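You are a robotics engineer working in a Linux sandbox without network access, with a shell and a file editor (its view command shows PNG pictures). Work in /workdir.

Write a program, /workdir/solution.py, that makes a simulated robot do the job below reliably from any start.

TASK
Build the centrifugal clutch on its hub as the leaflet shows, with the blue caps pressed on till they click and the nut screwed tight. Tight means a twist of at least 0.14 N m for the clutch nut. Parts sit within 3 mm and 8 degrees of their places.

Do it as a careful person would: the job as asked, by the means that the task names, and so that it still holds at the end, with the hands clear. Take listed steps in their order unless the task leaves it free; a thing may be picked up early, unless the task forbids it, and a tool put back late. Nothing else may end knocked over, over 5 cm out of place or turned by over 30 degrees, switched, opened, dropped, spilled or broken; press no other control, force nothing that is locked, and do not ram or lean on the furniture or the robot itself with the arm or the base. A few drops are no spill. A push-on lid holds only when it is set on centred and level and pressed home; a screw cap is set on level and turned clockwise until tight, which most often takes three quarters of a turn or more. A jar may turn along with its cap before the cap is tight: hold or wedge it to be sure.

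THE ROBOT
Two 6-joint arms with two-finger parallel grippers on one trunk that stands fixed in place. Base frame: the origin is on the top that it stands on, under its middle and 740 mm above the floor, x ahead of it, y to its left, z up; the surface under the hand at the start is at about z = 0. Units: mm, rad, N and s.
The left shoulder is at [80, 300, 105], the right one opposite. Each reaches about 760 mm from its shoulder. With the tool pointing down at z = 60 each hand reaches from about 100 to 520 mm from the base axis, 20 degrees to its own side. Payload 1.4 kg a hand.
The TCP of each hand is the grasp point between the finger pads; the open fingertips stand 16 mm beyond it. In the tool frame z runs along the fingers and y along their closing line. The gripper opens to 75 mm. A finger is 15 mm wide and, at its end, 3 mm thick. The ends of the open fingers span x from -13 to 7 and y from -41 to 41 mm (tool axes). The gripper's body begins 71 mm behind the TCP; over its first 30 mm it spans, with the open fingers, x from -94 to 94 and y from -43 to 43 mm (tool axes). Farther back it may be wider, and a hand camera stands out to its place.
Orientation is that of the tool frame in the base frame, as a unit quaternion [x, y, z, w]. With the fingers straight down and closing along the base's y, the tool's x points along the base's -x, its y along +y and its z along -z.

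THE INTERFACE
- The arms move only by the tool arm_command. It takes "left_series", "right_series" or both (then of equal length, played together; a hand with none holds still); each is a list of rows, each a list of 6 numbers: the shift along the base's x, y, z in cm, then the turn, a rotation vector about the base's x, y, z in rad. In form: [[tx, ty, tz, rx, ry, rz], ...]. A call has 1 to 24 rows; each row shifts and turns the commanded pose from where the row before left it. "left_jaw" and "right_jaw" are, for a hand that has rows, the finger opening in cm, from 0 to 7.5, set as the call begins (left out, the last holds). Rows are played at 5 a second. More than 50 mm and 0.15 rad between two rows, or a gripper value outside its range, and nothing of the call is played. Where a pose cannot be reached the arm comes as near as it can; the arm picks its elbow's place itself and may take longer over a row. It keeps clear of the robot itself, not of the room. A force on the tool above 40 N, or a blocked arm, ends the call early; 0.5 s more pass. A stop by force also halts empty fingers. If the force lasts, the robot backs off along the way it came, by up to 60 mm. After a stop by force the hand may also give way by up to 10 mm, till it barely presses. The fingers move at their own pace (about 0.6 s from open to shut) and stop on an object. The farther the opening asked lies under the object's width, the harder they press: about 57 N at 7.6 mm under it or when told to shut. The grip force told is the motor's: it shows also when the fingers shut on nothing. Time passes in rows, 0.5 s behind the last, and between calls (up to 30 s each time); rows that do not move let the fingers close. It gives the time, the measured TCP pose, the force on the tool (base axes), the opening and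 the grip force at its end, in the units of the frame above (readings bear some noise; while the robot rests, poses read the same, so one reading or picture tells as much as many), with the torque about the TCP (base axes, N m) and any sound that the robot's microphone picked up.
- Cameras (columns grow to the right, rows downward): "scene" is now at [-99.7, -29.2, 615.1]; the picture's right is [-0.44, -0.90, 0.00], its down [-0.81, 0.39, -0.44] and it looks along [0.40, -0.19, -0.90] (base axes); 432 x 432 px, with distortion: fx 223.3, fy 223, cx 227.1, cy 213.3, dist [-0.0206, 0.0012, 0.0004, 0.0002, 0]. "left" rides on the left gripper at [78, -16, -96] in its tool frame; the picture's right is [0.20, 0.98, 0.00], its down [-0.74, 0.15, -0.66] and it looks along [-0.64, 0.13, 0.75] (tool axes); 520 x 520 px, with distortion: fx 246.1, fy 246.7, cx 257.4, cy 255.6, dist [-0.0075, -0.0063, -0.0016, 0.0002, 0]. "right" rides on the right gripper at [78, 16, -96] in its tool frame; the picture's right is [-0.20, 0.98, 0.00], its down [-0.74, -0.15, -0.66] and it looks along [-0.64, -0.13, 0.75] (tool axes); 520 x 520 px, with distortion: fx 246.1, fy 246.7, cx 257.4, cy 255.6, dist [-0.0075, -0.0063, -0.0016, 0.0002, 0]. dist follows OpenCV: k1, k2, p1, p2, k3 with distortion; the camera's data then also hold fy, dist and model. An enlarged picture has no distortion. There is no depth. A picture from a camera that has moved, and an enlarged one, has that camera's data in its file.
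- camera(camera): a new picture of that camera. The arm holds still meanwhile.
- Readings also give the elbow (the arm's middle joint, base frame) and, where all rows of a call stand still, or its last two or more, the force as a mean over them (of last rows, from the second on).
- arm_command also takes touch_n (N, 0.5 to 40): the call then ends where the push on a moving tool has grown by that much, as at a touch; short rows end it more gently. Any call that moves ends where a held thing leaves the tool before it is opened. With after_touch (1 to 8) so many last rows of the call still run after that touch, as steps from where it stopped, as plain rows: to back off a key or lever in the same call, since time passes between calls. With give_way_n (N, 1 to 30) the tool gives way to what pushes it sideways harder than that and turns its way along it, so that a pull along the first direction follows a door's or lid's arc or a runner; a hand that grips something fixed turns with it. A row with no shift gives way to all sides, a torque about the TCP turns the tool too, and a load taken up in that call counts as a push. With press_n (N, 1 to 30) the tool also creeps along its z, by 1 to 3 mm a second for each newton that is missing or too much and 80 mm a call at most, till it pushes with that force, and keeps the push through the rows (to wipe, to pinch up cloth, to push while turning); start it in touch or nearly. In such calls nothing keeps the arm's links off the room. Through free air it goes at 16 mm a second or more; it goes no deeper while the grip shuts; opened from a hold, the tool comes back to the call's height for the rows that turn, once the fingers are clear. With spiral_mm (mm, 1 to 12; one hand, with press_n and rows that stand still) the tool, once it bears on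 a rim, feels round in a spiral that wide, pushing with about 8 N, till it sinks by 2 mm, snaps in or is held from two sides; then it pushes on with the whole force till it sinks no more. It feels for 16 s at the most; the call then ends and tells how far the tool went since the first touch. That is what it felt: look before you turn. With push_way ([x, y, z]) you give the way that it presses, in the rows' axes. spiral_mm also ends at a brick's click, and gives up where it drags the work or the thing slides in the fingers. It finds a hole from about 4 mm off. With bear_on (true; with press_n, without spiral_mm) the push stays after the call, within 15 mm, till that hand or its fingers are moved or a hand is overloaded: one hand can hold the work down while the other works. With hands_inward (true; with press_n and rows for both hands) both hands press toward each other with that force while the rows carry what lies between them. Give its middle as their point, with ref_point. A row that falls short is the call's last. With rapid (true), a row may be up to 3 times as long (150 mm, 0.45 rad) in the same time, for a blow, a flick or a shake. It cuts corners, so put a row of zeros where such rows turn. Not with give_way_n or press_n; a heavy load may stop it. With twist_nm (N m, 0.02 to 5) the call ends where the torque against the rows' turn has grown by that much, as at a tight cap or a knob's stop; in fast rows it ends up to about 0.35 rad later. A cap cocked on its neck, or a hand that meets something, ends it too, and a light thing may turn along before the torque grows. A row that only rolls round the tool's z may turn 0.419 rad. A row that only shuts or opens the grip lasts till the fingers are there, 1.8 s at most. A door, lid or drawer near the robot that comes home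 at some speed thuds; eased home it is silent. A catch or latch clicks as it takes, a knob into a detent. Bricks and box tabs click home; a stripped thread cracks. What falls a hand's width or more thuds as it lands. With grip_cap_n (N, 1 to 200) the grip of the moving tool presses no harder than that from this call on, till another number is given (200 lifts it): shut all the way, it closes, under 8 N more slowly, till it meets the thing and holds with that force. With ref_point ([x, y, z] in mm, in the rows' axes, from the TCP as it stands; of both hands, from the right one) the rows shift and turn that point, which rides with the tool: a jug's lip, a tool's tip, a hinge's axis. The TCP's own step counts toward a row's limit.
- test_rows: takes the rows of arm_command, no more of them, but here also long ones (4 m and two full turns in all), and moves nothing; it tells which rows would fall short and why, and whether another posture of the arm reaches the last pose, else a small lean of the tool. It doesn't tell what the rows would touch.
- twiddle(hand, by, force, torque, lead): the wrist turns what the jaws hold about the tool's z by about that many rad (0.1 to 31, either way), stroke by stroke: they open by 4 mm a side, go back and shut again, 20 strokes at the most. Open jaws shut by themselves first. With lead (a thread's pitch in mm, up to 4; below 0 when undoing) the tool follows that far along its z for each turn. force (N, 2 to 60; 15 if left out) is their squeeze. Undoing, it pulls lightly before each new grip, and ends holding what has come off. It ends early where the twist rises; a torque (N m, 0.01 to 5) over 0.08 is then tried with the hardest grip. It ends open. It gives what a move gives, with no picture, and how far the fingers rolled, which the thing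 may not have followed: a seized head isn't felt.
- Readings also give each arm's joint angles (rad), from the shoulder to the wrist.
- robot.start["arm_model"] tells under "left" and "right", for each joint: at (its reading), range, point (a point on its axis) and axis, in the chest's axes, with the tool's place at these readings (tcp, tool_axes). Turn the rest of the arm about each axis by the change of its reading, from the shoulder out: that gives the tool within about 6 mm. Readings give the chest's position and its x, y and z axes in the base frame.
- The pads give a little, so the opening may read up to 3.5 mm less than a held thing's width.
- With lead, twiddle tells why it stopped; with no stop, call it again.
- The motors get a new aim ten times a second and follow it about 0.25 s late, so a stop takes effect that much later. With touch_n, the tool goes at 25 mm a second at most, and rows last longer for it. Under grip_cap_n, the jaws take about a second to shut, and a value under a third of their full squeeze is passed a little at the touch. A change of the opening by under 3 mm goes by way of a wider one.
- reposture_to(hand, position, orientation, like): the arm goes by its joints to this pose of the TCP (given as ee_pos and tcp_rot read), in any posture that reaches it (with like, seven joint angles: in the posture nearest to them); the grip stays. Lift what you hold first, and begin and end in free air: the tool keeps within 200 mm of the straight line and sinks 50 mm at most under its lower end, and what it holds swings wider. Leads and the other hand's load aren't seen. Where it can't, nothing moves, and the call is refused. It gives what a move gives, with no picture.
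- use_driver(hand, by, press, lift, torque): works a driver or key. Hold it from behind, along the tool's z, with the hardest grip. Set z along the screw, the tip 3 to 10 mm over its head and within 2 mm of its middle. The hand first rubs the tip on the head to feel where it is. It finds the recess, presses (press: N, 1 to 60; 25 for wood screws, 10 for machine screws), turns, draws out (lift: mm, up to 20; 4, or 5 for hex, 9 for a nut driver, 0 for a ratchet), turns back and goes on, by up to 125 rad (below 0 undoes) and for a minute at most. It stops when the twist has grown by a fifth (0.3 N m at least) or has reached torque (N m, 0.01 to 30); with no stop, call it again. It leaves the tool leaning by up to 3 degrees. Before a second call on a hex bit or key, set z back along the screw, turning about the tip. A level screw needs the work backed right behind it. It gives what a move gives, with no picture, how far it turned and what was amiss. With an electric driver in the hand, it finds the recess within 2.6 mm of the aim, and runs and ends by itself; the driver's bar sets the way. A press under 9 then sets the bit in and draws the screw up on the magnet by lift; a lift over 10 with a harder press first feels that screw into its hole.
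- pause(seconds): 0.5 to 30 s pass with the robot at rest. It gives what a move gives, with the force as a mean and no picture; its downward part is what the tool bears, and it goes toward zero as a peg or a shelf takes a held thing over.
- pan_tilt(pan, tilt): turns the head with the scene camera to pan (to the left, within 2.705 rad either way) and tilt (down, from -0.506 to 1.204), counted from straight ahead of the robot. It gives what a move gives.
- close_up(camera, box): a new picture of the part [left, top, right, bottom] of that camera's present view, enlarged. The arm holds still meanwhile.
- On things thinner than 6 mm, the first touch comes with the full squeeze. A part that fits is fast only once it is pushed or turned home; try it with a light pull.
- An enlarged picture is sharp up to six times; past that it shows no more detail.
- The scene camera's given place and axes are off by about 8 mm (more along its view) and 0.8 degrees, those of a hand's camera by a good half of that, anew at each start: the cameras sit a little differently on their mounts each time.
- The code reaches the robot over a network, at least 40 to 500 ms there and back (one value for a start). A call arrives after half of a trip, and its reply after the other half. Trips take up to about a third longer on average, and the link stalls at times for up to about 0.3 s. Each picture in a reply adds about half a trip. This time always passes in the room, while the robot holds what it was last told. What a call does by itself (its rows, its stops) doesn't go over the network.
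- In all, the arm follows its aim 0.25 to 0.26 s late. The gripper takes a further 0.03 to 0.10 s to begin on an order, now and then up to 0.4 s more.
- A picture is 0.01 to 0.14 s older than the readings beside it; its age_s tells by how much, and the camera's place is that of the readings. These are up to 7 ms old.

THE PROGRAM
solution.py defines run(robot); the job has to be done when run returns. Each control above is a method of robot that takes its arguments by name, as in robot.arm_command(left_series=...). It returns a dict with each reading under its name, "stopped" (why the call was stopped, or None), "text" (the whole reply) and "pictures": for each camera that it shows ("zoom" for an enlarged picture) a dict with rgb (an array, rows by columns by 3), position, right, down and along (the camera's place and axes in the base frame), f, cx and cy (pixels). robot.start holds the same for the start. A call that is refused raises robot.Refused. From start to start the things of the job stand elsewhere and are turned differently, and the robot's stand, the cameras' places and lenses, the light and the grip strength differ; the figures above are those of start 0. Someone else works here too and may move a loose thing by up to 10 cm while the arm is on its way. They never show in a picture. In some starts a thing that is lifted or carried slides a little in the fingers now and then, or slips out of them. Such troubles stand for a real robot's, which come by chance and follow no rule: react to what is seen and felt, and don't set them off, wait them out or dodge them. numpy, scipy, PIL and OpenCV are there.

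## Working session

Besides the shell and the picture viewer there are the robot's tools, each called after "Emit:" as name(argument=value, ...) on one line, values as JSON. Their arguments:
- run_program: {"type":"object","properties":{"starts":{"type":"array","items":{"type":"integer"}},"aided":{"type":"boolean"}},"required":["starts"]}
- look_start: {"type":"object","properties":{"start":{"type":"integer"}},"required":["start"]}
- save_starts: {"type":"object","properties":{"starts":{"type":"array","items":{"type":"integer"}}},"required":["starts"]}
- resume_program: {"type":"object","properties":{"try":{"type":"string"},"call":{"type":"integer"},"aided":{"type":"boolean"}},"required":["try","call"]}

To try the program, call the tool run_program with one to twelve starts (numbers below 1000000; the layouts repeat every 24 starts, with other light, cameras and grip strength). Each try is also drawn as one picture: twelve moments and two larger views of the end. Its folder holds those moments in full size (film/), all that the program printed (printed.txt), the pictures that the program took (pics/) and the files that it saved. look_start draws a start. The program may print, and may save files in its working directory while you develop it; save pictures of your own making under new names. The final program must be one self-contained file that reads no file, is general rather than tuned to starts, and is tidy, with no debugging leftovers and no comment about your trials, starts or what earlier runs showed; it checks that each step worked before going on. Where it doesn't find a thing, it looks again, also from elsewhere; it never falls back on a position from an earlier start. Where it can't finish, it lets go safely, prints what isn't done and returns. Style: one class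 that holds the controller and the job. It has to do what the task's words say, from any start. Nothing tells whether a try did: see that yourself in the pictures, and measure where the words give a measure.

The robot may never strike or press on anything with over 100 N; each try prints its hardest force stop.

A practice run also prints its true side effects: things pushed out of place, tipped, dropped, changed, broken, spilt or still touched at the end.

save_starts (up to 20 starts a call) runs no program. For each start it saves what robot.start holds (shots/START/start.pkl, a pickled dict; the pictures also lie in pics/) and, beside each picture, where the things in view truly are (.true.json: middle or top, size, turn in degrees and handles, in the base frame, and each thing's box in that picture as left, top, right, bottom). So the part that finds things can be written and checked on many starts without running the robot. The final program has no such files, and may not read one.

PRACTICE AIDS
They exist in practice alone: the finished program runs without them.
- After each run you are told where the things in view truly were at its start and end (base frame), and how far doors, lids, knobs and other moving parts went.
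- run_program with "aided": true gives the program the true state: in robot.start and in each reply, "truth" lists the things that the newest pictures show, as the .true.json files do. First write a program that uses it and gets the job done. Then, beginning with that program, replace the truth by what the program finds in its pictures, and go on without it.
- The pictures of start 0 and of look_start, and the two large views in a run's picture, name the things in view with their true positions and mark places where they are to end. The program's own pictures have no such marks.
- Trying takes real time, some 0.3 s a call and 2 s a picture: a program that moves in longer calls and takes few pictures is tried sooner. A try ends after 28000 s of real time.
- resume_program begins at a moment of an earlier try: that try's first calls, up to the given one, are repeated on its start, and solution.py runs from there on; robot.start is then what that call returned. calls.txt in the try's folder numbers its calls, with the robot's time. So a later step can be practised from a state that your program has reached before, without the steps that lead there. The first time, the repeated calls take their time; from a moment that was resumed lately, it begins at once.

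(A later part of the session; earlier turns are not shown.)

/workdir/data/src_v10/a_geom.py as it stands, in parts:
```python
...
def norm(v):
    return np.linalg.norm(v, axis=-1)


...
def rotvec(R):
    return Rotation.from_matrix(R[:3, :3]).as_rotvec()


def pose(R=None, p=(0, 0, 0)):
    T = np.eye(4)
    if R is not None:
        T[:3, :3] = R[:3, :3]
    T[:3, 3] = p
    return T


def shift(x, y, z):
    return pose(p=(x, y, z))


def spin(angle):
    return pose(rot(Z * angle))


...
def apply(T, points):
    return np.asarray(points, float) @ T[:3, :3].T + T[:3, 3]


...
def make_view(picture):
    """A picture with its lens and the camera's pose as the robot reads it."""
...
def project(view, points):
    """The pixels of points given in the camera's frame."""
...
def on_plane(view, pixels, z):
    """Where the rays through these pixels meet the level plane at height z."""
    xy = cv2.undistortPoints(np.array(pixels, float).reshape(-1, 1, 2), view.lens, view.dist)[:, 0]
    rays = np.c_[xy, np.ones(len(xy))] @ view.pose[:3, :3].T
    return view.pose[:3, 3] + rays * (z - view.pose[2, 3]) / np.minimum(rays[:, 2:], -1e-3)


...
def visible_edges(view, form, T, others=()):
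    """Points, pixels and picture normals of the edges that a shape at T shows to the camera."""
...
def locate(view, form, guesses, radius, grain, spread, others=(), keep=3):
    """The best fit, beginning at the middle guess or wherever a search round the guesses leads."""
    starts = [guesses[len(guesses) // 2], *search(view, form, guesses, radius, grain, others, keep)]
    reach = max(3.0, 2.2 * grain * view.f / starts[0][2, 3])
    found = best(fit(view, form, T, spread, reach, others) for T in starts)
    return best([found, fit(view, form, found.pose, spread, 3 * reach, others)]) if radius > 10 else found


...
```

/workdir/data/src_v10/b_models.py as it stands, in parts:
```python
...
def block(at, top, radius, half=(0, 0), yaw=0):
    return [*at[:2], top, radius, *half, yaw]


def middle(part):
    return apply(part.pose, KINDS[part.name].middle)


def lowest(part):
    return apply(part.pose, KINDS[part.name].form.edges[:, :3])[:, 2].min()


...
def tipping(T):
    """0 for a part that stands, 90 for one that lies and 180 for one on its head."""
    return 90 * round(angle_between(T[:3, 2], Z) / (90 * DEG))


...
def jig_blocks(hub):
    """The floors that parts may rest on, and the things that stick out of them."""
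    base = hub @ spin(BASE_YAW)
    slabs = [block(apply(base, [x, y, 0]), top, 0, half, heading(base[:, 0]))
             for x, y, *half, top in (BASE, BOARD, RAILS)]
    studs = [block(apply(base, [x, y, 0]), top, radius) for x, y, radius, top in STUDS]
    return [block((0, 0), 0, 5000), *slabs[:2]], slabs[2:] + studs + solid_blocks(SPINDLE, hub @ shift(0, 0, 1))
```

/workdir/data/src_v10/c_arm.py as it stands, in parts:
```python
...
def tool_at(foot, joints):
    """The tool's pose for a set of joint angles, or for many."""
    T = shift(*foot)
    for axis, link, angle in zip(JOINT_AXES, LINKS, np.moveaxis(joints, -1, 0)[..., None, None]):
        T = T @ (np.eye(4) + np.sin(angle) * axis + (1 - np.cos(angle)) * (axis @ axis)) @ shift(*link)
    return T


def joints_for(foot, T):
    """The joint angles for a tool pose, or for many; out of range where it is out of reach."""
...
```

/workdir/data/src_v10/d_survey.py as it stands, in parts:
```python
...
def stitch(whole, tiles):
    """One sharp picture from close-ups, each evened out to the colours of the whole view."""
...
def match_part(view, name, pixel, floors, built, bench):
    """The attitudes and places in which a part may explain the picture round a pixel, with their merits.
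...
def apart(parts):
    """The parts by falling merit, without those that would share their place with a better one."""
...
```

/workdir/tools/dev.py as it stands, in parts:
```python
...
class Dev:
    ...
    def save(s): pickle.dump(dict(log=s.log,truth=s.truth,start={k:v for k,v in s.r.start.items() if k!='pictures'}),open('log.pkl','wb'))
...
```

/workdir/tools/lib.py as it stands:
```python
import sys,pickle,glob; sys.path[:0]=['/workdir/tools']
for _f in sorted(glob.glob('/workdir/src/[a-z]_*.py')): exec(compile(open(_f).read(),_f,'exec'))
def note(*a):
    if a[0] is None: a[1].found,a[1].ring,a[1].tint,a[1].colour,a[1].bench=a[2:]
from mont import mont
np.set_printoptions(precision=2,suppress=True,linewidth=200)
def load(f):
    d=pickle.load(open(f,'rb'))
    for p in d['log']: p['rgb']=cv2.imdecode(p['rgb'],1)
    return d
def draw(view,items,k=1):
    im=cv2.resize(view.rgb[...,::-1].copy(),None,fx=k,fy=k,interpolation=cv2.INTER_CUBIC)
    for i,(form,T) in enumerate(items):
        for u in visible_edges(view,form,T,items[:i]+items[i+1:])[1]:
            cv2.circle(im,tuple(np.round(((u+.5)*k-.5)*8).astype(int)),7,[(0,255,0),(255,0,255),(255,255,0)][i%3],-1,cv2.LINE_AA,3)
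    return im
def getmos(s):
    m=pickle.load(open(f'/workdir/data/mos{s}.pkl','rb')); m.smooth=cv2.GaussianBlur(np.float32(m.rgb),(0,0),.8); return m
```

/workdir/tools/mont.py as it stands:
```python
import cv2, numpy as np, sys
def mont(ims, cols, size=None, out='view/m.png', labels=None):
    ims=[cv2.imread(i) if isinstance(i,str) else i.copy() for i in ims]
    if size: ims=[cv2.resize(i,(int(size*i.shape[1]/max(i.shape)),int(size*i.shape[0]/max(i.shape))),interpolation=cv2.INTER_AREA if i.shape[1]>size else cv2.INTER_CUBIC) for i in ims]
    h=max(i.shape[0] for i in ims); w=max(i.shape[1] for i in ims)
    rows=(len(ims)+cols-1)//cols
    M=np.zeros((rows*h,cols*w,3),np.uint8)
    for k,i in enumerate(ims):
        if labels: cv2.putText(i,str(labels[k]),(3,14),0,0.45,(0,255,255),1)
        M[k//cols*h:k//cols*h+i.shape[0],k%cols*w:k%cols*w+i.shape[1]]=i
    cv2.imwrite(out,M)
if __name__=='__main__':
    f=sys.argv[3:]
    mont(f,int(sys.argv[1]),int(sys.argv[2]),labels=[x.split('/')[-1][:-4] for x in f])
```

```bash
cd /workdir && cp data/solution_v10.py solution.py && ls runs/056_start276/pics | grep png | awk -F_ '$1>=233 && $1<=242 || $1>=400 && $1<=410' | tr '\n' ' '; python3 -c "
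from PIL import Image,ImageDraw
import glob
ns=[233,238,239,240,361,379,400,405,406]
m=Image.new('RGB',(1350,1350))
for i,n in enumerate(ns):
    im=Image.open(glob.glob('runs/056_start276/pics/%d_*.png'%n)[0]).convert('RGB').resize((450,450),Image.LANCZOS); ImageDraw.Draw(im).text((4,4),str(n),fill='yellow'); m.paste(im,(450*(i%3),450*(i//3)))
m.save('view/m.png')"; sed -n 1,222p src/d_survey.py
```

```text
233_right.png 234_zoom.png 235_zoom.png 236_zoom.png 237_zoom.png 238_zoom.png 242_left.png 400_right.png 401_zoom.png 402_zoom.png 403_zoom.png 404_zoom.png 405_zoom.png 406_zoom.png 410_zoom.png 

# ---------------------------------------------------------------- finding things on the bench

# How a part may rest: tipped by so many degrees, and the turns in which that is searched for.
UPRIGHT, LYING = (0, [0]), (90, range(0, 180, 12))
ATTITUDES = {
    "drum": [(0, range(0, 30, 10))],
    "plate": [(0, range(0, 120, 10))],
    "shoe": [(0, range(0, 360, 6))],
    "bearing": [UPRIGHT, (90, range(0, 180, 9))],
    "washer": [UPRIGHT, (22, range(0, 360, 45))],
    "nut": [(0, range(0, 60, 12)), LYING],
    "cap": [UPRIGHT, (180, [0]), (90, range(0, 360, 20))],
    "bush": [UPRIGHT, LYING],
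    "damper": [UPRIGHT, LYING],
}

# A part's colour against the bench, as ranges of logarithms: lightness, red over blue, and green.
TINTS = {
    "drum": [(-1.2, -0.1), (-0.55, -0.25), (-0.05, 0.0)],
    "plate": [(-0.4, 0.7), (0.1, 0.5), (0.14, 0.23)],
    "shoe": [(-0.2, 0.6), (-0.42, -0.12), (-0.04, 0.04)],
    "bearing": [(-1.05, 0.4), (-0.38, 0.62), (-0.05, 0.16)],
    "washer": [(-0.2, 0.8), (-0.45, -0.12), (-0.03, 0.04)],
    "nut": [(-0.3, 0.6), (-0.4, -0.08), (-0.02, 0.04)],
    "cap": [(-0.5, 0.4), (-1.6, -1.0), (-0.1, 0.05)],
    "bush": [(-0.7, 0.3), (0.3, 1.0), (-0.15, 0.26)],
    "damper": [(-1.1, -0.5), (-0.5, -0.28), (-0.06, 0.02)],
}
FAINT, LIKELY, SURE, PLAIN = 0.4, 0.47, 0.6, 0.66  # grades of the merit with which a part is seen


def stitch(whole, tiles):
    """One sharp picture from close-ups, each evened out to the colours of the whole view."""
    f, n = np.median([tile.f for tile in tiles]), len(whole.rgb)
    corners = np.vstack([([[0], [n - 1]] - tile.lens[:2, 2]) * f / tile.f for tile in tiles])
    low = np.floor(corners.min(0))
    size = tuple((np.ceil(corners.max(0)) - low).astype(int))
    ramp = np.minimum(np.minimum(np.arange(n), np.arange(n)[::-1]) + 0.1, 20)
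    grid = np.dstack(np.meshgrid(np.arange(12, n, 24), np.arange(12, n, 24))) - 0.5
    total = 0
    for tile in tiles:
        rays = 500 * np.dstack([(grid - tile.lens[:2, 2]) / tile.f, np.ones(grid.shape[:2])])
        gain = np.median((sample(cv2.blur(whole.smooth, (3, 3)), project(whole, rays)) + 1) /
                         (sample(cv2.blur(tile.smooth, (24, 24)), grid) + 1), (0, 1))
        layers = np.dstack([tile.rgb * gain, np.ones((n, n))]) * np.outer(ramp, ramp)[..., None]
        placing = np.c_[np.eye(2), -tile.lens[:2, 2] - low * tile.f / f] * f / tile.f
        total += cv2.warpAffine(np.float32(layers), placing, size)
    right, down, along, position = whole.pose[:3].T
    view = make_view(dict(rgb=np.uint8(np.clip(total[..., :3] / np.maximum(total[..., 3:], 1e-6), 0, 255)),
                          f=f, cx=-low[0], cy=-low[1], right=right, down=down, along=along, position=position))
    view.masked = cv2.dilate(np.uint8(total[..., 3] == 0), np.ones((9, 9)))
    return view


def red_middle(view):
    """About where the hub's red base lies, or None. The red on the leaflet is farther off."""
    hue, strength, light = cv2.split(cv2.cvtColor(view.rgb, cv2.COLOR_RGB2HSV))
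    rows, columns = np.nonzero(((hue > 168) | (hue < 3)) & (strength > 110) & (light > 60))
    points = on_plane(view, np.c_[columns, rows], BASE[4])[:, :2] if len(rows) else np.zeros((0, 2))
    points = points[(points[:, 0] > 100) & (points[:, 0] < 480) & (np.abs(points[:, 1]) < 520)]
    if len(points) < 150:
        return None
    centre = points[norm(points - np.median(points, 0)).argmin()]
    for _ in range(4):
        centre = np.array(cv2.minAreaRect(np.float32(points[norm(points - centre) < 115]))[0])
    return np.r_[centre, 0]


def find_jig(view, near):
    """The jig's pose before the camera: first its square base, then which side has the board, then all of it."""
    def search_for(form, T, turns, depths, radius):
        guesses = [shift(*unit(T[:3, 3]) * depth) @ T @ spin(turn * DEG) for depth in depths for turn in turns]
        return locate(view, form, guesses, radius, 1.5, [6, 6, 6, 0.015, 0.015, 0.03], keep=6)

    level = inv(view.pose) @ shift(*near)
    base = search_for(slab(*BASE), level, range(0, 90, 3), [0], 30).pose
    level = pose(level @ spin(heading((inv(level) @ base)[:, 0])), base[:3, 3])
    sides = [side + turn for side in range(0, 360, 90) for turn in (-1, 0, 1)]
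    found = search_for(JIG, level, sides, (-20, -10, 0, 10, 20), 15)
    return search_for(JIG, found.pose, (-0.5, 0, 0.5), (-8, 0, 8), 12)


def find_leaflet(view, hub):
    """The pose of the leaflet's lower edge. It stands behind the hub."""
    behind = hub @ spin(BASE_YAW) @ shift(205, 0, 0)
    guesses = [inv(view.pose) @ behind @ shift(x, y, 0) @ spin(turn * DEG)
               for x in (-25, 0, 25) for y in range(-90, 91, 30) for turn in (-2, 0, 2)]
    found = locate(view, LEAFLET, guesses, 18, 2, [9, 9, 0.5, 0.003, 0.003, 0.03])
    return on_bench(view.pose @ found.pose) if found.score > 0.55 else behind


def on_bench(T):
    return shift(*T[:2, 3], 0) @ spin(heading(T[:, 0]))


def floor_at(floors, point):
    return max(floor[2] for floor in floors if gaps(point * [[1, 1, 0]] - Z, [floor])[0] < 0)


def grounded(view, name, T, floors):
    """The part at pose T, slid along the line of sight till it rests on the highest floor that it meets."""
    part = Record(name=name, pose=T)
    ray = middle(part) - view.pose[:3, 3]
    for height in sorted({floor[2] for floor in floors}, reverse=True):
        part.pose = shift(*ray * (height - lowest(part)) / ray[2]) @ part.pose
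        if floor_at(floors, middle(part)) >= height:
            break
    return part


def silhouette(view, part):
    corners = project(view, apply(inv(view.pose) @ part.pose, KINDS[part.name].form.edges[:, :3]))
    return cv2.fillConvexPoly(np.zeros_like(view.masked), cv2.convexHull(np.int32(corners)), 1)


def tint_error(name, colours, bench):
    """How far colours lie outside the range of a kind of part, in units of what light may change.
    Where metal glares white, its colour tells nothing."""
    mix = np.array([[1 / 3, 1, -0.5], [1 / 3, 0, 1], [1 / 3, -1, -0.5]])
    tint = np.log((colours + 3.0) / (bench + 3.0)) @ mix
    glare = 0 if name in ("drum", "damper", "cap") else np.clip((colours.min(-1) - 170.0) / 60, 0, 0.8)
    return norm((tint - np.clip(tint, *np.transpose(TINTS[name]))) / [0.4, 0.2, 0.08]) * (1 - glare)


def contrast(colours, ground, plain):
    """From 0 to 1, how plainly colours differ from a ground; a mere shadow counts for little."""
    change = np.log((colours + 20.0) / (ground + 20.0))
    return np.clip(norm(change - 0.6 * change.mean(-1, keepdims=True)) / plain - 0.4, 0, 1)


def likely_spots(view, name, bench):
    """The pixels where something of a part's size and colour stands out, the plainest first."""
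    sort = KINDS[name]
    scale = 4 * view.pose[2, 3] / view.f / max(sort.radius, sort.span / 2)
    small = cv2.resize(view.rgb, None, fx=scale, fy=scale, interpolation=cv2.INTER_AREA)
    plain = np.minimum(contrast(small, cv2.medianBlur(small, 31), 0.16), contrast(small, bench, 0.16))
    if name == "bearing":  # on the whole it has the bench's colour, but its needles make stripes
        stripes = contrast(np.float32(view.rgb), cv2.blur(view.smooth, (9, 9)), 0.12)
        plain = np.maximum(plain, 1.5 * cv2.resize(stripes, plain.shape[::-1], interpolation=cv2.INTER_AREA))
    likeness = plain * np.exp(-3 * tint_error(name, small, bench) ** 2)
    blobs = cv2.GaussianBlur(likeness, (0, 0), 2) - 0.8 * cv2.GaussianBlur(likeness, (0, 0), 5)
    for _ in range(400):
        spot = cv2.minMaxLoc(blobs)[3]
        cv2.circle(blobs, spot, 6, -1, -1)
        yield (np.array(spot) + 0.5) / scale


def match_part(view, name, pixel, floors, built, bench):
    """The attitudes and places in which a part may explain the picture round a pixel, with their merits.
    A large part is known by its shape even where its colour is off."""
    sort, camera, large = KINDS[name], inv(view.pose), KINDS[name].span > 30
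    others = [(form, camera @ T) for form, T in built]
    for lean, turns in ATTITUDES[name]:
        tipped = pose(rot(X * lean * DEG)) @ shift(*-sort.middle)
        spot = middle(grounded(view, name, shift(*on_plane(view, pixel, 0)[0]) @ tipped, floors))
        near = crop(view, pixel, (2.2 * sort.span + 4) * view.f / apply(camera, spot)[2])
        guesses = [camera @ shift(*spot) @ spin(turn * DEG) @ tipped for turn in turns]
        give = 0.1 if name == "washer" else 0.04 if large else 0.01
        spread = [3, 3, 3, give, 0.2 if lean == 90 else give, 0.2 if len(sort.turns) < ROUND and not lean else 1e-3]
        for T in search(near, sort.form, guesses, sort.span, 1.5 * sort.grain, others, keep=2):
            T = camera @ grounded(view, name, view.pose @ T, floors).pose
            ray = np.r_[unit(inv(T)[:3, 3]), 0, 0, 0]
            leeway = np.diag(np.square(spread)) - 8 * np.outer(ray, ray)
            found = fit(near, sort.form, T, leeway, max(3, 3 * sort.grain * view.f / T[2, 3]), others)
            if large and 0.3 < found.score < 0.75:
                nearby = [found.pose @ spin(turn * DEG) for turn in range(-8, 9, 2)]
                found = locate(near, sort.form, nearby, 6, 0.7, leeway, others)
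            if found.score > 0.35:
                part = grounded(view, name, view.pose @ found.pose, floors)
                inside = silhouette(near, part)
                colour = np.array(cv2.mean(near.rgb, cv2.erode(inside, np.ones((3, 3))))[:3])
                around = cv2.dilate(inside, np.ones((11, 11))) - cv2.dilate(inside, np.ones((5, 5)))
                outlined = cv2.mean(contrast(near.smooth, colour, 0.08), around)[0]
                part.merit = found.score * min(found.shown / 0.7, 1) * min(outlined / 0.9, 1)
                part.merit *= max(np.exp(-tint_error(name, colour, bench) ** 2), 0.85 * large)
                note(None, part, found, outlined, tint_error(name, colour, bench), colour, bench)
                yield part


def find_parts(view, wanted, area, floors, built, bench):
    """What looks like the wanted parts in an area. Large ones come first and cover their place."""
    parts = []
    for name in sorted(wanted, key=lambda name: -KINDS[name].span):
        spots = (pixel for pixel in likely_spots(view, name, bench)
                 if in_picture(view, pixel) and norm(area - on_plane(view, pixel, 0)).min() < 15)
        for pixel in islice(spots, 20 + len(area) // 12):
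            for part in apart(match_part(view, name, pixel, floors, built, bench)):
                parts.append(part)
                if part.merit > PLAIN:
                    view.masked |= silhouette(view, part)
            if sum(part.name == name and part.merit > PLAIN for part in parts) >= wanted[name]:
                break
    return apart(parts)


def in_sight(view, points, blocks):
    """Which of these points a view shows with room round them."""
    rays = points + (view.pose[:3, 3] - points) * np.linspace(0, 1, 30)[:, None, None]
    free = (gaps(rays, blocks) > 0.2 * rays[..., 2]) | (rays[..., 2] < 20)
    return in_picture(view, project(view, apply(inv(view.pose), points)), view.f / 30) & free.all(0)


def apart(parts):
    """The parts by falling merit, without those that would share their place with a better one."""
    kept = []
    for part in sorted(parts, key=lambda part: -part.merit):
        if part.merit > FAINT and not any(overlap(part, other) or overlap(other, part) for other in kept):
            kept.append(part)
    return kept


def overlap(part, other):
    return gaps(middle(part)[None], part_blocks(other))[0] < 2


def work_area(hub, scenery):
    """Points, 20 mm apart, of the free bench round the hub that an arm can reach."""
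    points = apply(hub @ spin(BASE_YAW), np.mgrid[-332:310:20, -540:541:20, 0:1].reshape(3, -1).T)
    stretch = np.min([norm(points[:, :2] - foot[:2]) for foot in ARM_FEET.values()], 0)
    return points[(norm(points - hub[:3, 3]) < 560) & (stretch < 740) & (gaps(points, scenery) > 5)]Traceback (most recent call last):
  File "<string>", line 7, in <module>
    im=Image.open(glob.glob('runs/056_start276/pics/%d_*.png'%n)[0]).convert('RGB').resize((450,450),Image.LANCZOS); ImageDraw.Draw(im).text((4,4),str(n),fill='yellow'); m.paste(im,(450*(i%3),450*(i//3)))
                  ~~~~~~~~~~~~~~~~~~~~~~~~~~~~~~~~~~~~~~~~~~~~~~^^^
IndexError: list index out of range
```

View /workdir/view/m.png

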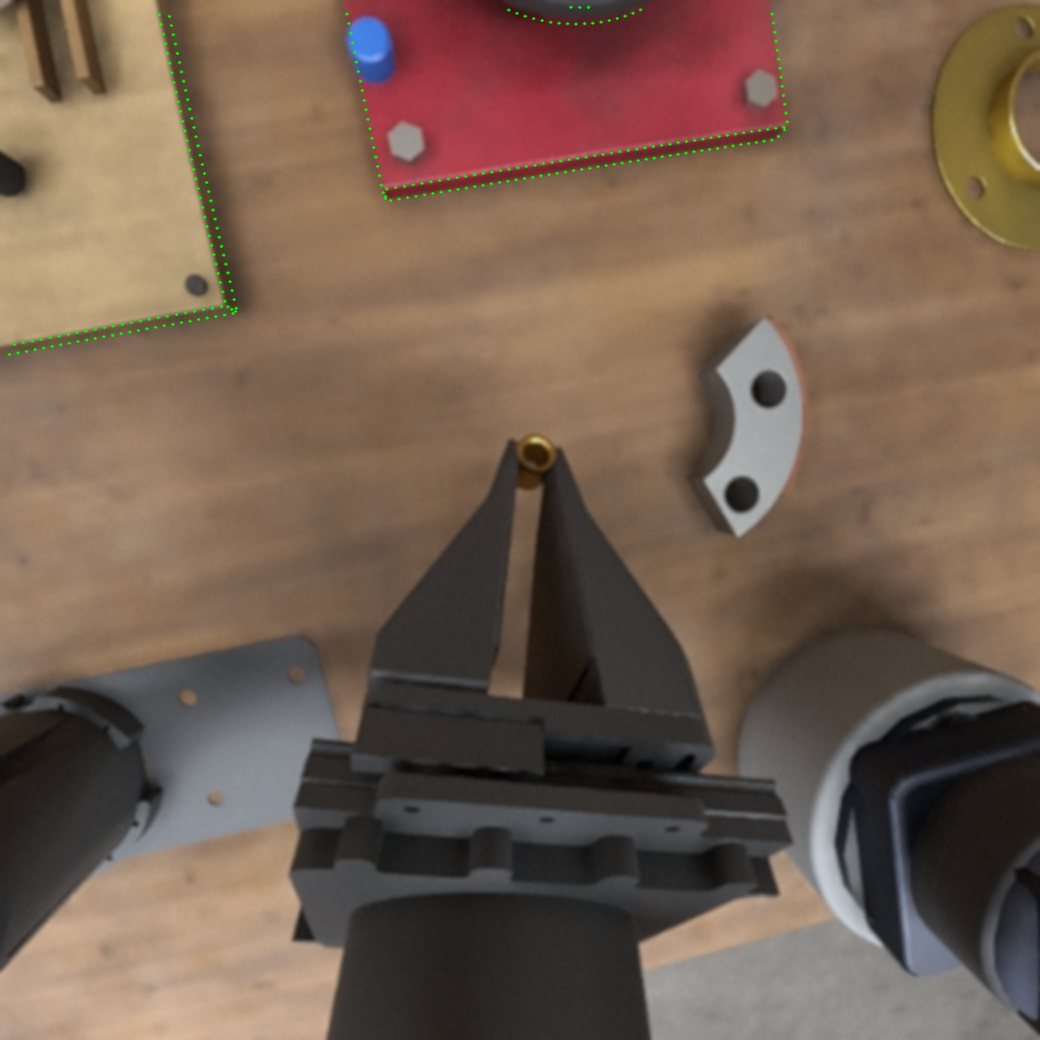

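```bash
cd /workdir && python3 -c "
from PIL import Image,ImageDraw
import glob
ns=[233,238,258,348,361,379,400,405,406]
m=Image.new('RGB',(1350,1350))
for i,n in enumerate(ns):
    im=Image.open(glob.glob('runs/056_start276/pics/%d_*.png'%n)[0]).convert('RGB').resize((450,450),Image.LANCZOS); ImageDraw.Draw(im).text((4,4),str(n),fill='yellow'); m.paste(im,(450*(i%3),450*(i//3)))
m.save('view/m.png')"
```

```text
(no output)
```

View /workdir/view/m.png

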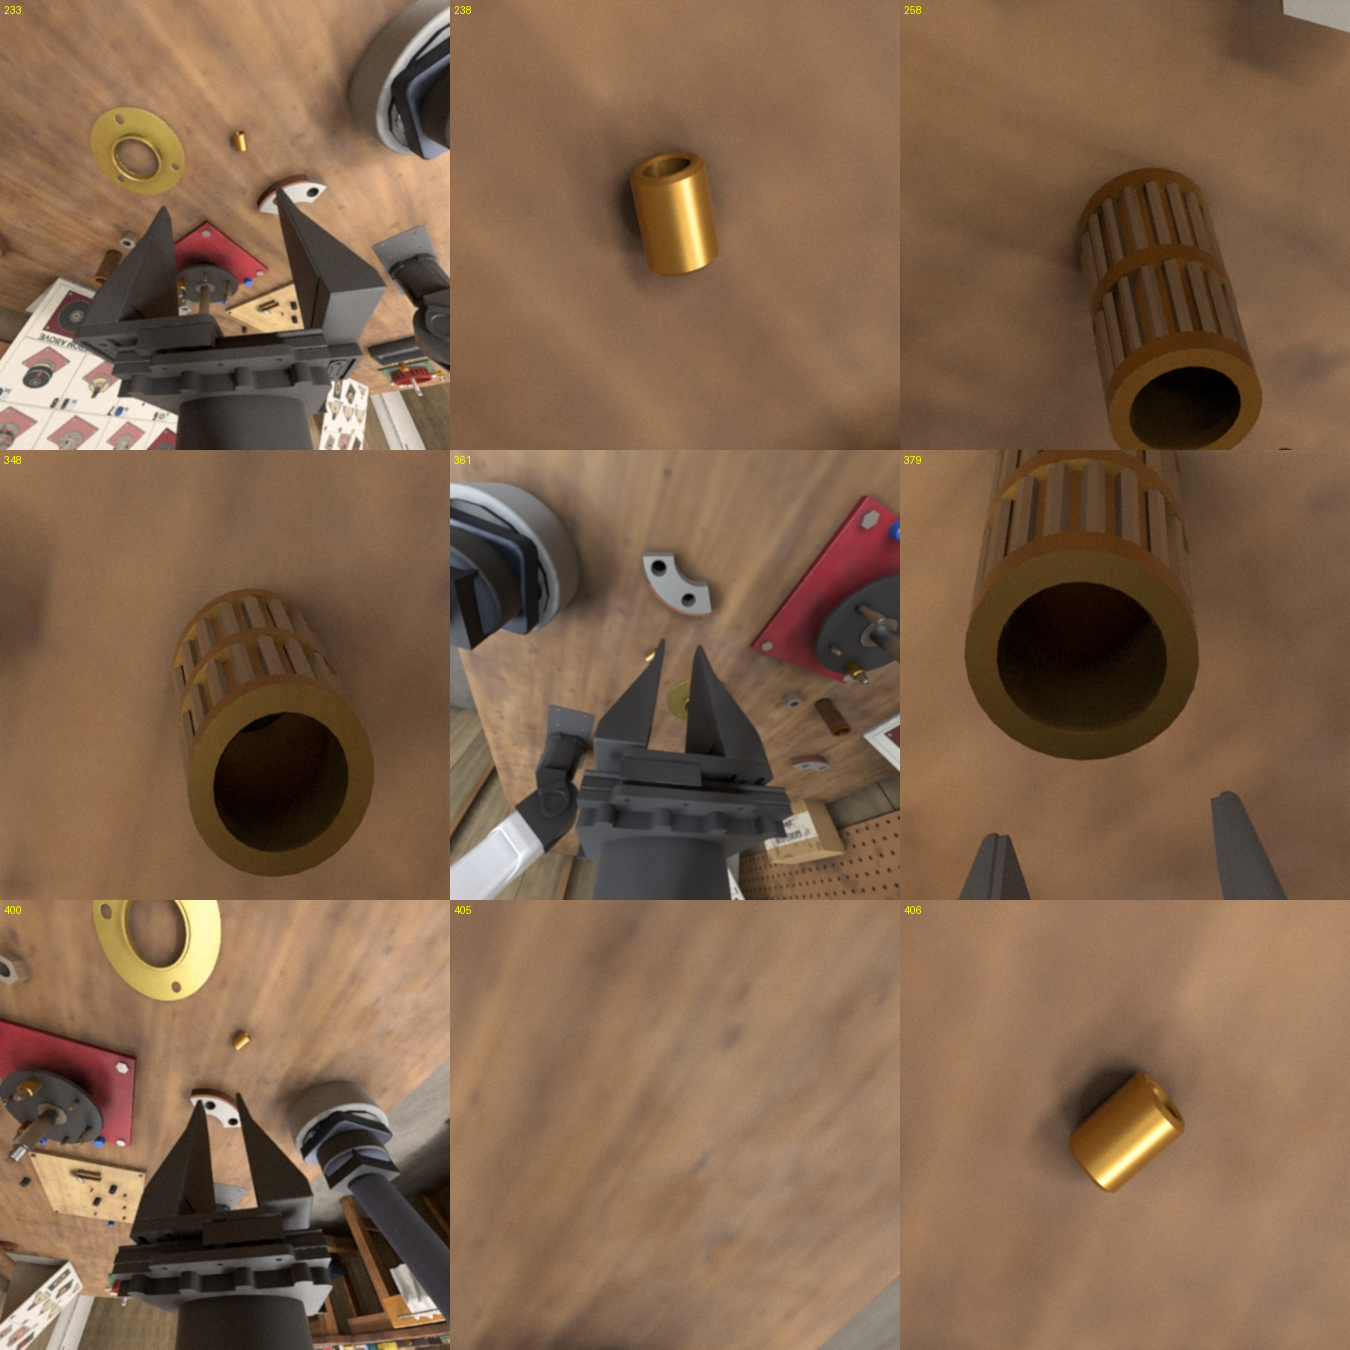

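```bash
cd /workdir && cat > tools/t276b.py <<'E'
from lib import *
import json
d='/workdir/runs/056_start276/pics/'
def V(n):
    f=glob.glob(d+'%03d_*.json'%n)[0]; j=json.load(open(f)); j['rgb']=cv2.imread(f[:-4]+'png')[...,::-1].copy(); return make_view(j)
hub=shift(310,70,0)@spin(-BASE_YAW); floors,fx=jig_blocks(hub)
v=V(233); k=520/450
px=np.array([[240,141],[136,154],[127,240],[206,234],[259,270],[247,282]])*k
P=np.array([[140,-54,6],[229,-111,6],[340,-52,8],[310-61.4,70-61.4,12],[310-61.4,70+61.4,12],[277,136,13]],float)
T0=inv(v.pose)
ok,r,t=cv2.solvePnP(P,px,v.lens,v.dist,rotvec(T0).copy(),T0[:3,3].copy(),True)
cam=inv(pose(rot(r.ravel()),t.ravel())); print(v.pose,'\n',cam)
bench=np.median(v.rgb[60:200,200:380].reshape(-1,3),0)
for dz in range(-25,26,5):
    v.pose=shift(0,0,dz)@cam
    close=stitch(v,[V(238)])
    r=apart(match_part(close,'bush',np.array([260,248.]),floors,[(JIG,hub)],bench))
    allr=list(match_part(close,'bush',np.array([260,248.]),floors,[(JIG,hub)],bench))
    print(dz,[(tipping(p.pose),round(p.merit,2),round(p.found.score,2),round(float(p.ring),2),round(float(p.tint),2)) for p in allr])
E
cd tools && python3 t276b.py
```

```text
[[  -0.74    0.52    0.44  103.8 ]
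 [   0.68    0.55    0.49 -122.3 ]
 [   0.02    0.66   -0.75  207.5 ]
 [   0.      0.      0.      1.  ]] 
 [[  -0.75    0.51    0.43  105.24]
 [   0.66    0.55    0.51 -127.48]
 [   0.03    0.67   -0.75  211.36]
 [   0.      0.      0.      1.  ]]
-25 []
-20 []
-15 []
-10 [(90, np.float64(0.41), np.float64(0.41), 1.0, 0.0)]
-5 [(90, np.float64(0.6), np.float64(0.6), 1.0, 0.0)]
0 []
5 []
10 []
15 []
20 []
25 []
```

```bash
cd /workdir && cat >> tools/t276b.py <<'E'
import lib
ims=[]
of=lib.fit
def spy(view,form,T,*a,**k):
    f=of(view,form,T,*a,**k)
    if abs(T[2,2])<2:
        im=draw(view,[(form,T)],1); 
        for u in visible_edges(view,form,f.pose)[1]: cv2.circle(im,tuple(np.round(u*8).astype(int)),8,(255,0,255),-1,cv2.LINE_AA,3)
        im=cv2.resize(im,(330,330)); cv2.putText(im,'%d %.2f'%(dz,f.score),(3,20),0,.6,(0,255,255),2); ims.append(im)
    return f
lib.fit=spy
for dz in (-10,-5,0,5):
    v.pose=shift(0,0,dz)@cam
    close=stitch(v,[V(238)])
    list(match_part(close,'bush',np.array([260,248.]),floors,[(JIG,hub)],bench))
print(len(ims),KINDS['bush'].grain,KINDS['bush'].span)
cv2.imwrite('/workdir/view/m.png',np.vstack([np.hstack(ims[i:i+4]) for i in range(0,16,4)]))
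E
cd tools && python3 t276b.py | tail -1
```

```text
16 0.4 9.662225416538366
```

View /workdir/view/m.png

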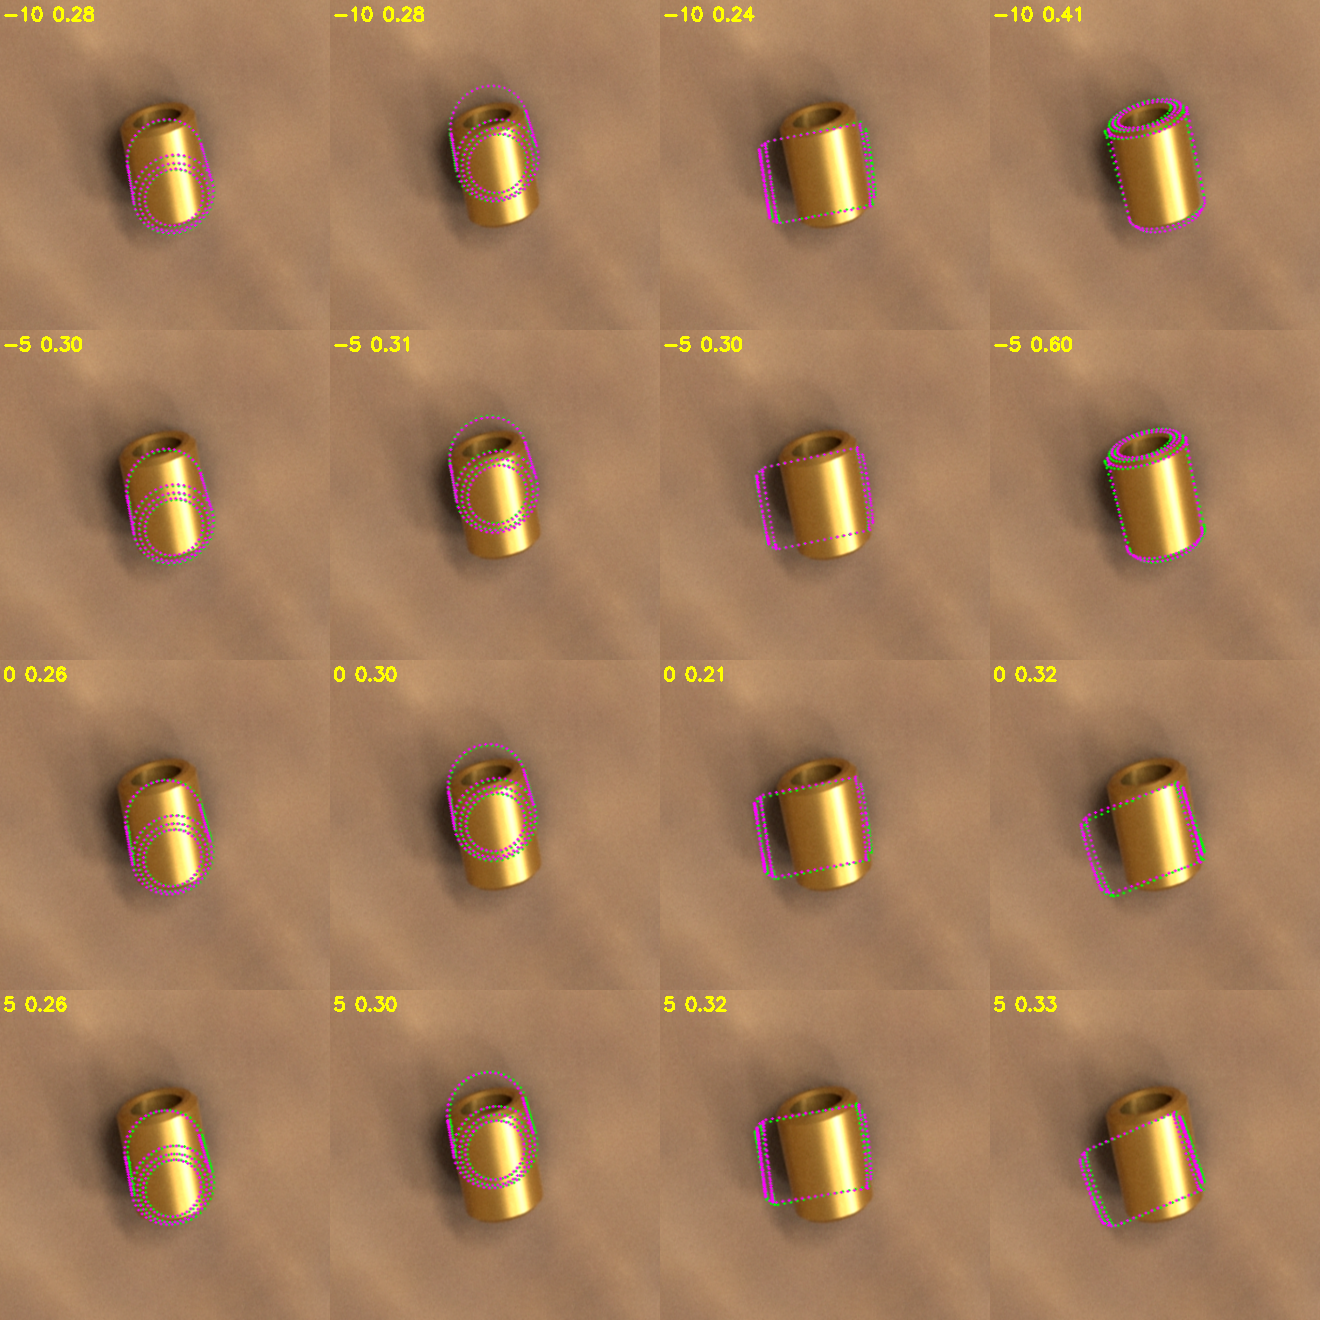

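```bash
cd /workdir && ls runs/05[1-4]_*/cl*.pkl | wc -l; cat > tools/t276c.py <<'E'
from lib import *
import lib,time
from multiprocessing import Pool
os_=lib.search
def one(f):
    cv2.setNumThreads(1)
    view,p=pickle.load(open(f,'rb')); view.smooth=cv2.GaussianBlur(np.float32(view.rgb),(0,0),.8)
    z=round(lowest(p),1); floors=[block((0,0),z,5000)]
    bench=np.median(view.rgb[::7,::7].reshape(-1,3),0)
    px=project(view,apply(inv(view.pose),middle(p))); out=[]
    for keep in (2,4,6,10):
        lib.search=lambda v,form,g,*a,**k: os_(v,form,g,*a,**{**k,**({'keep':keep} if len(g)>9 and 'keep' in k else {})})
        r=sorted(match_part(view,p.name,px,floors,[],bench),key=lambda q:-q.found.score)
        out.append((round(float(r[0].found.score),2),tipping(r[0].pose)) if r else None)
    return f[14:],p.name,round(float(p.merit),2),tipping(p.pose),out
if __name__=='__main__':
    R=Pool(8).map(one,sorted(glob.glob('/workdir/runs/05[0-4]_*/cl*.pkl')))
    print(len(R))
    for r in R:
        a=[(o or (0,0))[0] for o in r[4]]
        if a[3]>a[0]+.03 and a[3]>.45: print(r)
E
cd tools && nproc && OMP_NUM_THREADS=1 timeout 550 python3 t276c.py; sed -i 's/^import lib$/raise SystemExit/' t276b.py; for k in 4 6 10; do sed "s/^hub=shift/import lib; os_=lib.search; lib.search=lambda *a,**k: os_(*a,**{**k,'keep':$k})\nhub=shift/" t276b.py | sed 's/for p in allr\]/for p in apart(allr)]/' > t276d.py; echo keep $k; python3 t276d.py | tail -9; done
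```

```text
66
2
66
('053_start218/cl183.pkl', 'bush', 0.5, 0, [(0.45, 0), (0.5, 90), (0.5, 90), (0.5, 90)])
('053_start235/cl192.pkl', 'damper', 0.73, 90, [(0.37, 90), (0.71, 90), (0.71, 90), (0.71, 90)])
keep 4
-15 []
-10 [(90, np.float64(0.41), np.float64(0.41), 1.0, 0.0)]
-5 [(90, np.float64(0.6), np.float64(0.6), 1.0, 0.0)]
0 []
5 []
10 []
15 []
20 []
25 []
keep 6
-15 []
-10 [(90, np.float64(0.41), np.float64(0.41), 1.0, 0.0)]
-5 [(90, np.float64(0.6), np.float64(0.6), 1.0, 0.0)]
0 [(90, np.float64(0.71), np.float64(0.71), 1.0, 0.0)]
5 []
10 []
15 []
20 []
25 []
keep 10
-15 [(90, np.float64(0.42), np.float64(0.42), 1.0, 0.0)]
-10 [(90, np.float64(0.41), np.float64(0.41), 1.0, 0.0)]
-5 [(90, np.float64(0.6), np.float64(0.6), 1.0, 0.0)]
0 [(90, np.float64(0.71), np.float64(0.71), 1.0, 0.0)]
5 [(90, np.float64(0.48), np.float64(0.48), 1.0, 0.0)]
10 []
15 []
20 []
25 []
```

```bash
cd /workdir && cat > tools/t276e.py <<'E'
from lib import *
import json
def V(d,n):
    f=glob.glob(d+'%03d_*.json'%n)[0]; j=json.load(open(f)); j['rgb']=cv2.imread(f[:-4]+'png')[...,::-1].copy(); return make_view(j)
hub=shift(310,70,0)@spin(-BASE_YAW)
v=V('/workdir/runs/057_start276/pics/',208)
read=pose(Rotation.from_quat([0.945,-0.141,0.275,0.106]).as_matrix(),[89.3,99.8,52.1]); mount=inv(v.pose)@read
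cam=np.array([[-0.19,-0.98,-0.11,143.1],[-0.98,0.19,-0.05,127.53],[0.07,0.1,-0.99,186.06],[0,0,0,1]]); cam[:3,:3]=Rotation.from_matrix(cam[:3,:3]).as_matrix()
rp=v.pose
for v.pose in (rp,cam): print('plate corner, mast foot edge',on_plane(v,np.array([[312,636],[742,750],[870,632]])/2,2).ravel())
foot=ARM_FEET['left']; ims=[]
for n in (119,146,154,182,242,295,332,353,361,368):
    v=V('/workdir/runs/056_start276/pics/',n); T=inv(v.pose)@hub
    rng=np.random.default_rng(0); j=joints_for(foot,v.pose@mount)
    g=[mount@inv(tool_at(foot,j+rng.normal(size=6)*[1.5,.5,.5,3,3,3]*DEG))@hub for _ in range(150)]
    f=locate(v,JIG,g,25,1.5,[15,15,15,.1,.1,.1],keep=12)
    Tt=hub@inv(f.pose)@mount
    print(n,'%.2f %.2f'%(f.score,f.shown),j,(joints_for(foot,Tt)-j)/DEG,(Tt-v.pose@mount)[:3,3])
E
cd tools && python3 t276e.py
```

```text
plate corner, mast foot edge [ 46.73 168.46   2.   -52.43   5.56   2.   -13.96 -66.06   2.  ]
plate corner, mast foot edge [ 91.08 202.22   2.     7.21  44.61   2.    45.24 -15.78   2.  ]
119 0.79 0.90 [-0.45  0.1   1.78  1.14  0.03 -0.13] [-0.52  5.42 -6.74  8.41 -2.14  1.14] [-2.7   6.27  5.2 ]
146 0.68 0.87 [-0.59  0.11  1.76  1.13  0.05  0.76] [ 1.49  4.65 -5.82  8.53 -1.85  3.01] [ 0.69 17.25  4.49]
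154 0.82 0.81 [-0.61  0.17  1.54  1.18  0.16  0.75] [ 1.43  4.83 -6.14  9.03 -1.95  2.99] [ 0.31 18.97 -0.61]
182 0.73 0.89 [-0.97 -0.1   1.85  1.05 -0.26 -0.98] [ 2.07  5.57 -5.14  6.96 -1.26  3.8 ] [ 8.44 16.06 -6.05]
242 0.72 0.81 [-0.78  0.31  1.34  1.36  0.06  1.62] [ 2.69  6.36 -8.91 10.77 -2.32  4.37] [11.15 23.08 -0.56]
295 0.72 0.93 [-0.93 -0.05  1.78  1.16 -0.11 -0.96] [ 2.06  5.9  -6.01  7.76 -1.51  3.73] [ 8.82 15.77 -2.66]
332 0.77 0.78 [-0.62  0.31  1.34  1.34  0.22  1.44] [ 2.13  6.34 -9.01 10.89 -2.28  3.84] [ 5.67 21.67 -0.36]
353 0.51 1.00 [-0.01 -0.53  2.34  1.33 -0.08  0.64] [-4.46  6.13 -4.    5.21 -1.58 -2.84] [-3.38 -4.97 11.03]
361 0.71 0.44 [-1.37  0.19  1.67  1.13  0.04 -0.01] [ 4.03  3.2  -3.9   9.31 -1.23  5.77] [23.46 27.66  3.74]
368 0.77 0.86 [-0.73 -0.03  1.55  1.32 -0.02 -0.4 ] [ 0.52  5.76 -6.08  8.04 -1.88  2.45] [ 1.08 12.12 -1.72]
```

```bash
cd /workdir && python3 - <<'E'
import pickle,glob,numpy as np
F=[]
for f in glob.glob('/workdir/runs/05[1234]_*/log.pkl'):
    with open(f,'rb') as fh:
        while True:
            try: c,kw,r=pickle.load(fh)
            except EOFError: break
            s='left' if 'left_series' in kw else 'right'
            rows=np.array(kw[s+'_series'])
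            if np.abs(rows[:,:3]).sum()>8 and not np.abs(rows[-1]).max()>1e-6 and 'twist_nm' not in kw and np.linalg.norm(rows[:,:2].sum(0))>3:
                F.append((float(np.linalg.norm(r[s+'_torque'])),f.split('/')[-2],c,r[s+'_ft_force'],r[s+'_torque']))
F.sort(reverse=True); print(len(F),np.percentile([f[0] for f in F],[50,90,99,99.9]))
for f in F[:6]: print(f)
E
cat tools/ed.py; cat tools/plantest.py; cat tools/offline.py
```

```text
1825 [0.04242641 0.08124038 0.12679105 0.15757906]
(0.16583123951776998, '054_start261', 480, [0.8, 2.4, 3.5], [-0.01, 0.15, -0.07])
(0.16401219466856726, '052_start147', 490, [3.9, 2.2, 2.7], [0.12, 0.11, 0.02])
(0.1562049935181331, '052_start149', 274, [0.3, -3.0, 3.6], [0.0, 0.12, 0.1])
(0.15394804318340652, '054_start261', 436, [2.8, 1.2, -0.9], [-0.04, 0.14, 0.05])
(0.14866068747318506, '053_start239', 720, [1.1, -1.5, 1.7], [-0.08, 0.11, 0.06])
(0.14560219778561037, '054_start241', 239, [0.2, -3.4, 4.5], [0.02, 0.12, 0.08])
def edit(f,*pairs):
    s=open(f).read()
    for a,b in zip(pairs[::2],pairs[1::2]):
        if isinstance(a,tuple):
            assert s.count(a[0])==1,(s.count(a[0]),a[0]); i=s.index(a[0]); j=s.index(a[1],i+1) if a[1] else len(s); s=s[:i]+b+s[j:]
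        else:
            assert s.count(a)==1,(s.count(a),a); s=s.replace(a,b)
    open(f,'w').write(s)
from offline import *
import time,multiprocessing
cv2.setNumThreads(1)
lib.note=lambda *a:None
def job(s):
    t0=time.time(); b=builder(s%24)
    hub,off,parts,leaf=pickle.load(open('data/found%d.pkl'%s,'rb'))
    b.area=None; b.hub=hub; b.floors,b.fixtures=jig_blocks(hub); sc=scenery_blocks(leaf,hub); b.fixtures+=sc; b.area=work_area(hub,sc)
    tr=b.loose; b.loose=[]
    for t in tr:
        c=[p for p in parts if p.name==t.name and norm((middle(p)-middle(t)-off)[:2])<10]
        t.pose=shift(*off[:2],0)@t.pose
        b.loose.append(c[0] if c else t)
    o=['%d hub %d,%d stroke %d/%d:'%(s,*hub[:2,3],*[len(b.stroke(a)) for a in b.arms])]
    for name,step in STEPS.items():
        while b.free_seats(name):
            ps=[p for p in b.loose if p.name==name]
            d=b.plan_fitting(ps); plan=d if d.cost<4 else cheapest([d,b.plan_relay(ps,0),b.plan_relay(ps,90)])
            if plan.cost==np.inf:
                o.append('%s NONE'%name); plan=Record(part=ps[0],index=0,place=hub@step.seats[b.free_seats(name)[0]]); d=plan
            elif plan is not d:
                o.append('%s%s relay %s %.1f<%.1f'%(name,'%d>%d'%(tipping(plan.part.pose),tipping(plan.place)),plan.arm.side[0],plan.cost,d.cost)); b.relays+=upright(plan.part); plan.part.pose=plan.place; continue
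            else: o.append(plan.arm.side[0] if d.cost<4 else '%s %s %.1f'%(name,plan.arm.side[0],d.cost))
            b.relays=0; b.loose=[p for p in b.loose if p is not plan.part]; b.fitted.append(Record(name=name,pose=plan.place,seat=b.free_seats(name)[plan.index]))
    print(' '.join(o),'%.0fs'%(time.time()-t0),flush=True)
if __name__=='__main__': multiprocessing.Pool(2).map(job,[int(a) for a in sys.argv[1:]] or [s for s in range(24) if s!=4],1)
from lib import *
import lib
TRUTH=pickle.load(open('/workdir/data/truth.pkl','rb')); HUBS=pickle.load(open('/workdir/data/hubobs.pkl','rb'))
def tpose(t):
    k=t['kind']; T=shift(*t['centre'])@spin(t['yaw']*DEG)
    if k=='shoe': return T@shift(-21.21,-26.57,-8)@spin(13.4*DEG)
    return T@shift(0,0,-round(KINDS[k].height/2+.01+.4*(k=='plate')))@spin(30*DEG*(k=='nut'))
def builder(s):
    b=ClutchBuilder(Record(start=pickle.load(open(f'/workdir/shots/{s}/start.pkl','rb'))))
    b.hub=on_bench(HUBS[s]['W']@spin(-HUBS[s]['phase']-BASE_YAW)); b.floors,b.fixtures=jig_blocks(b.hub); sc=scenery_blocks(b.hub@spin(BASE_YAW)@shift(215,0,0),b.hub); b.fixtures+=sc; b.area=work_area(b.hub,sc)
    b.loose=[Record(name=t['kind'],pose=tpose(t),tilt=t['tilt']) for t in TRUTH[s] if t['kind'] in KINDS]
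    return b
```

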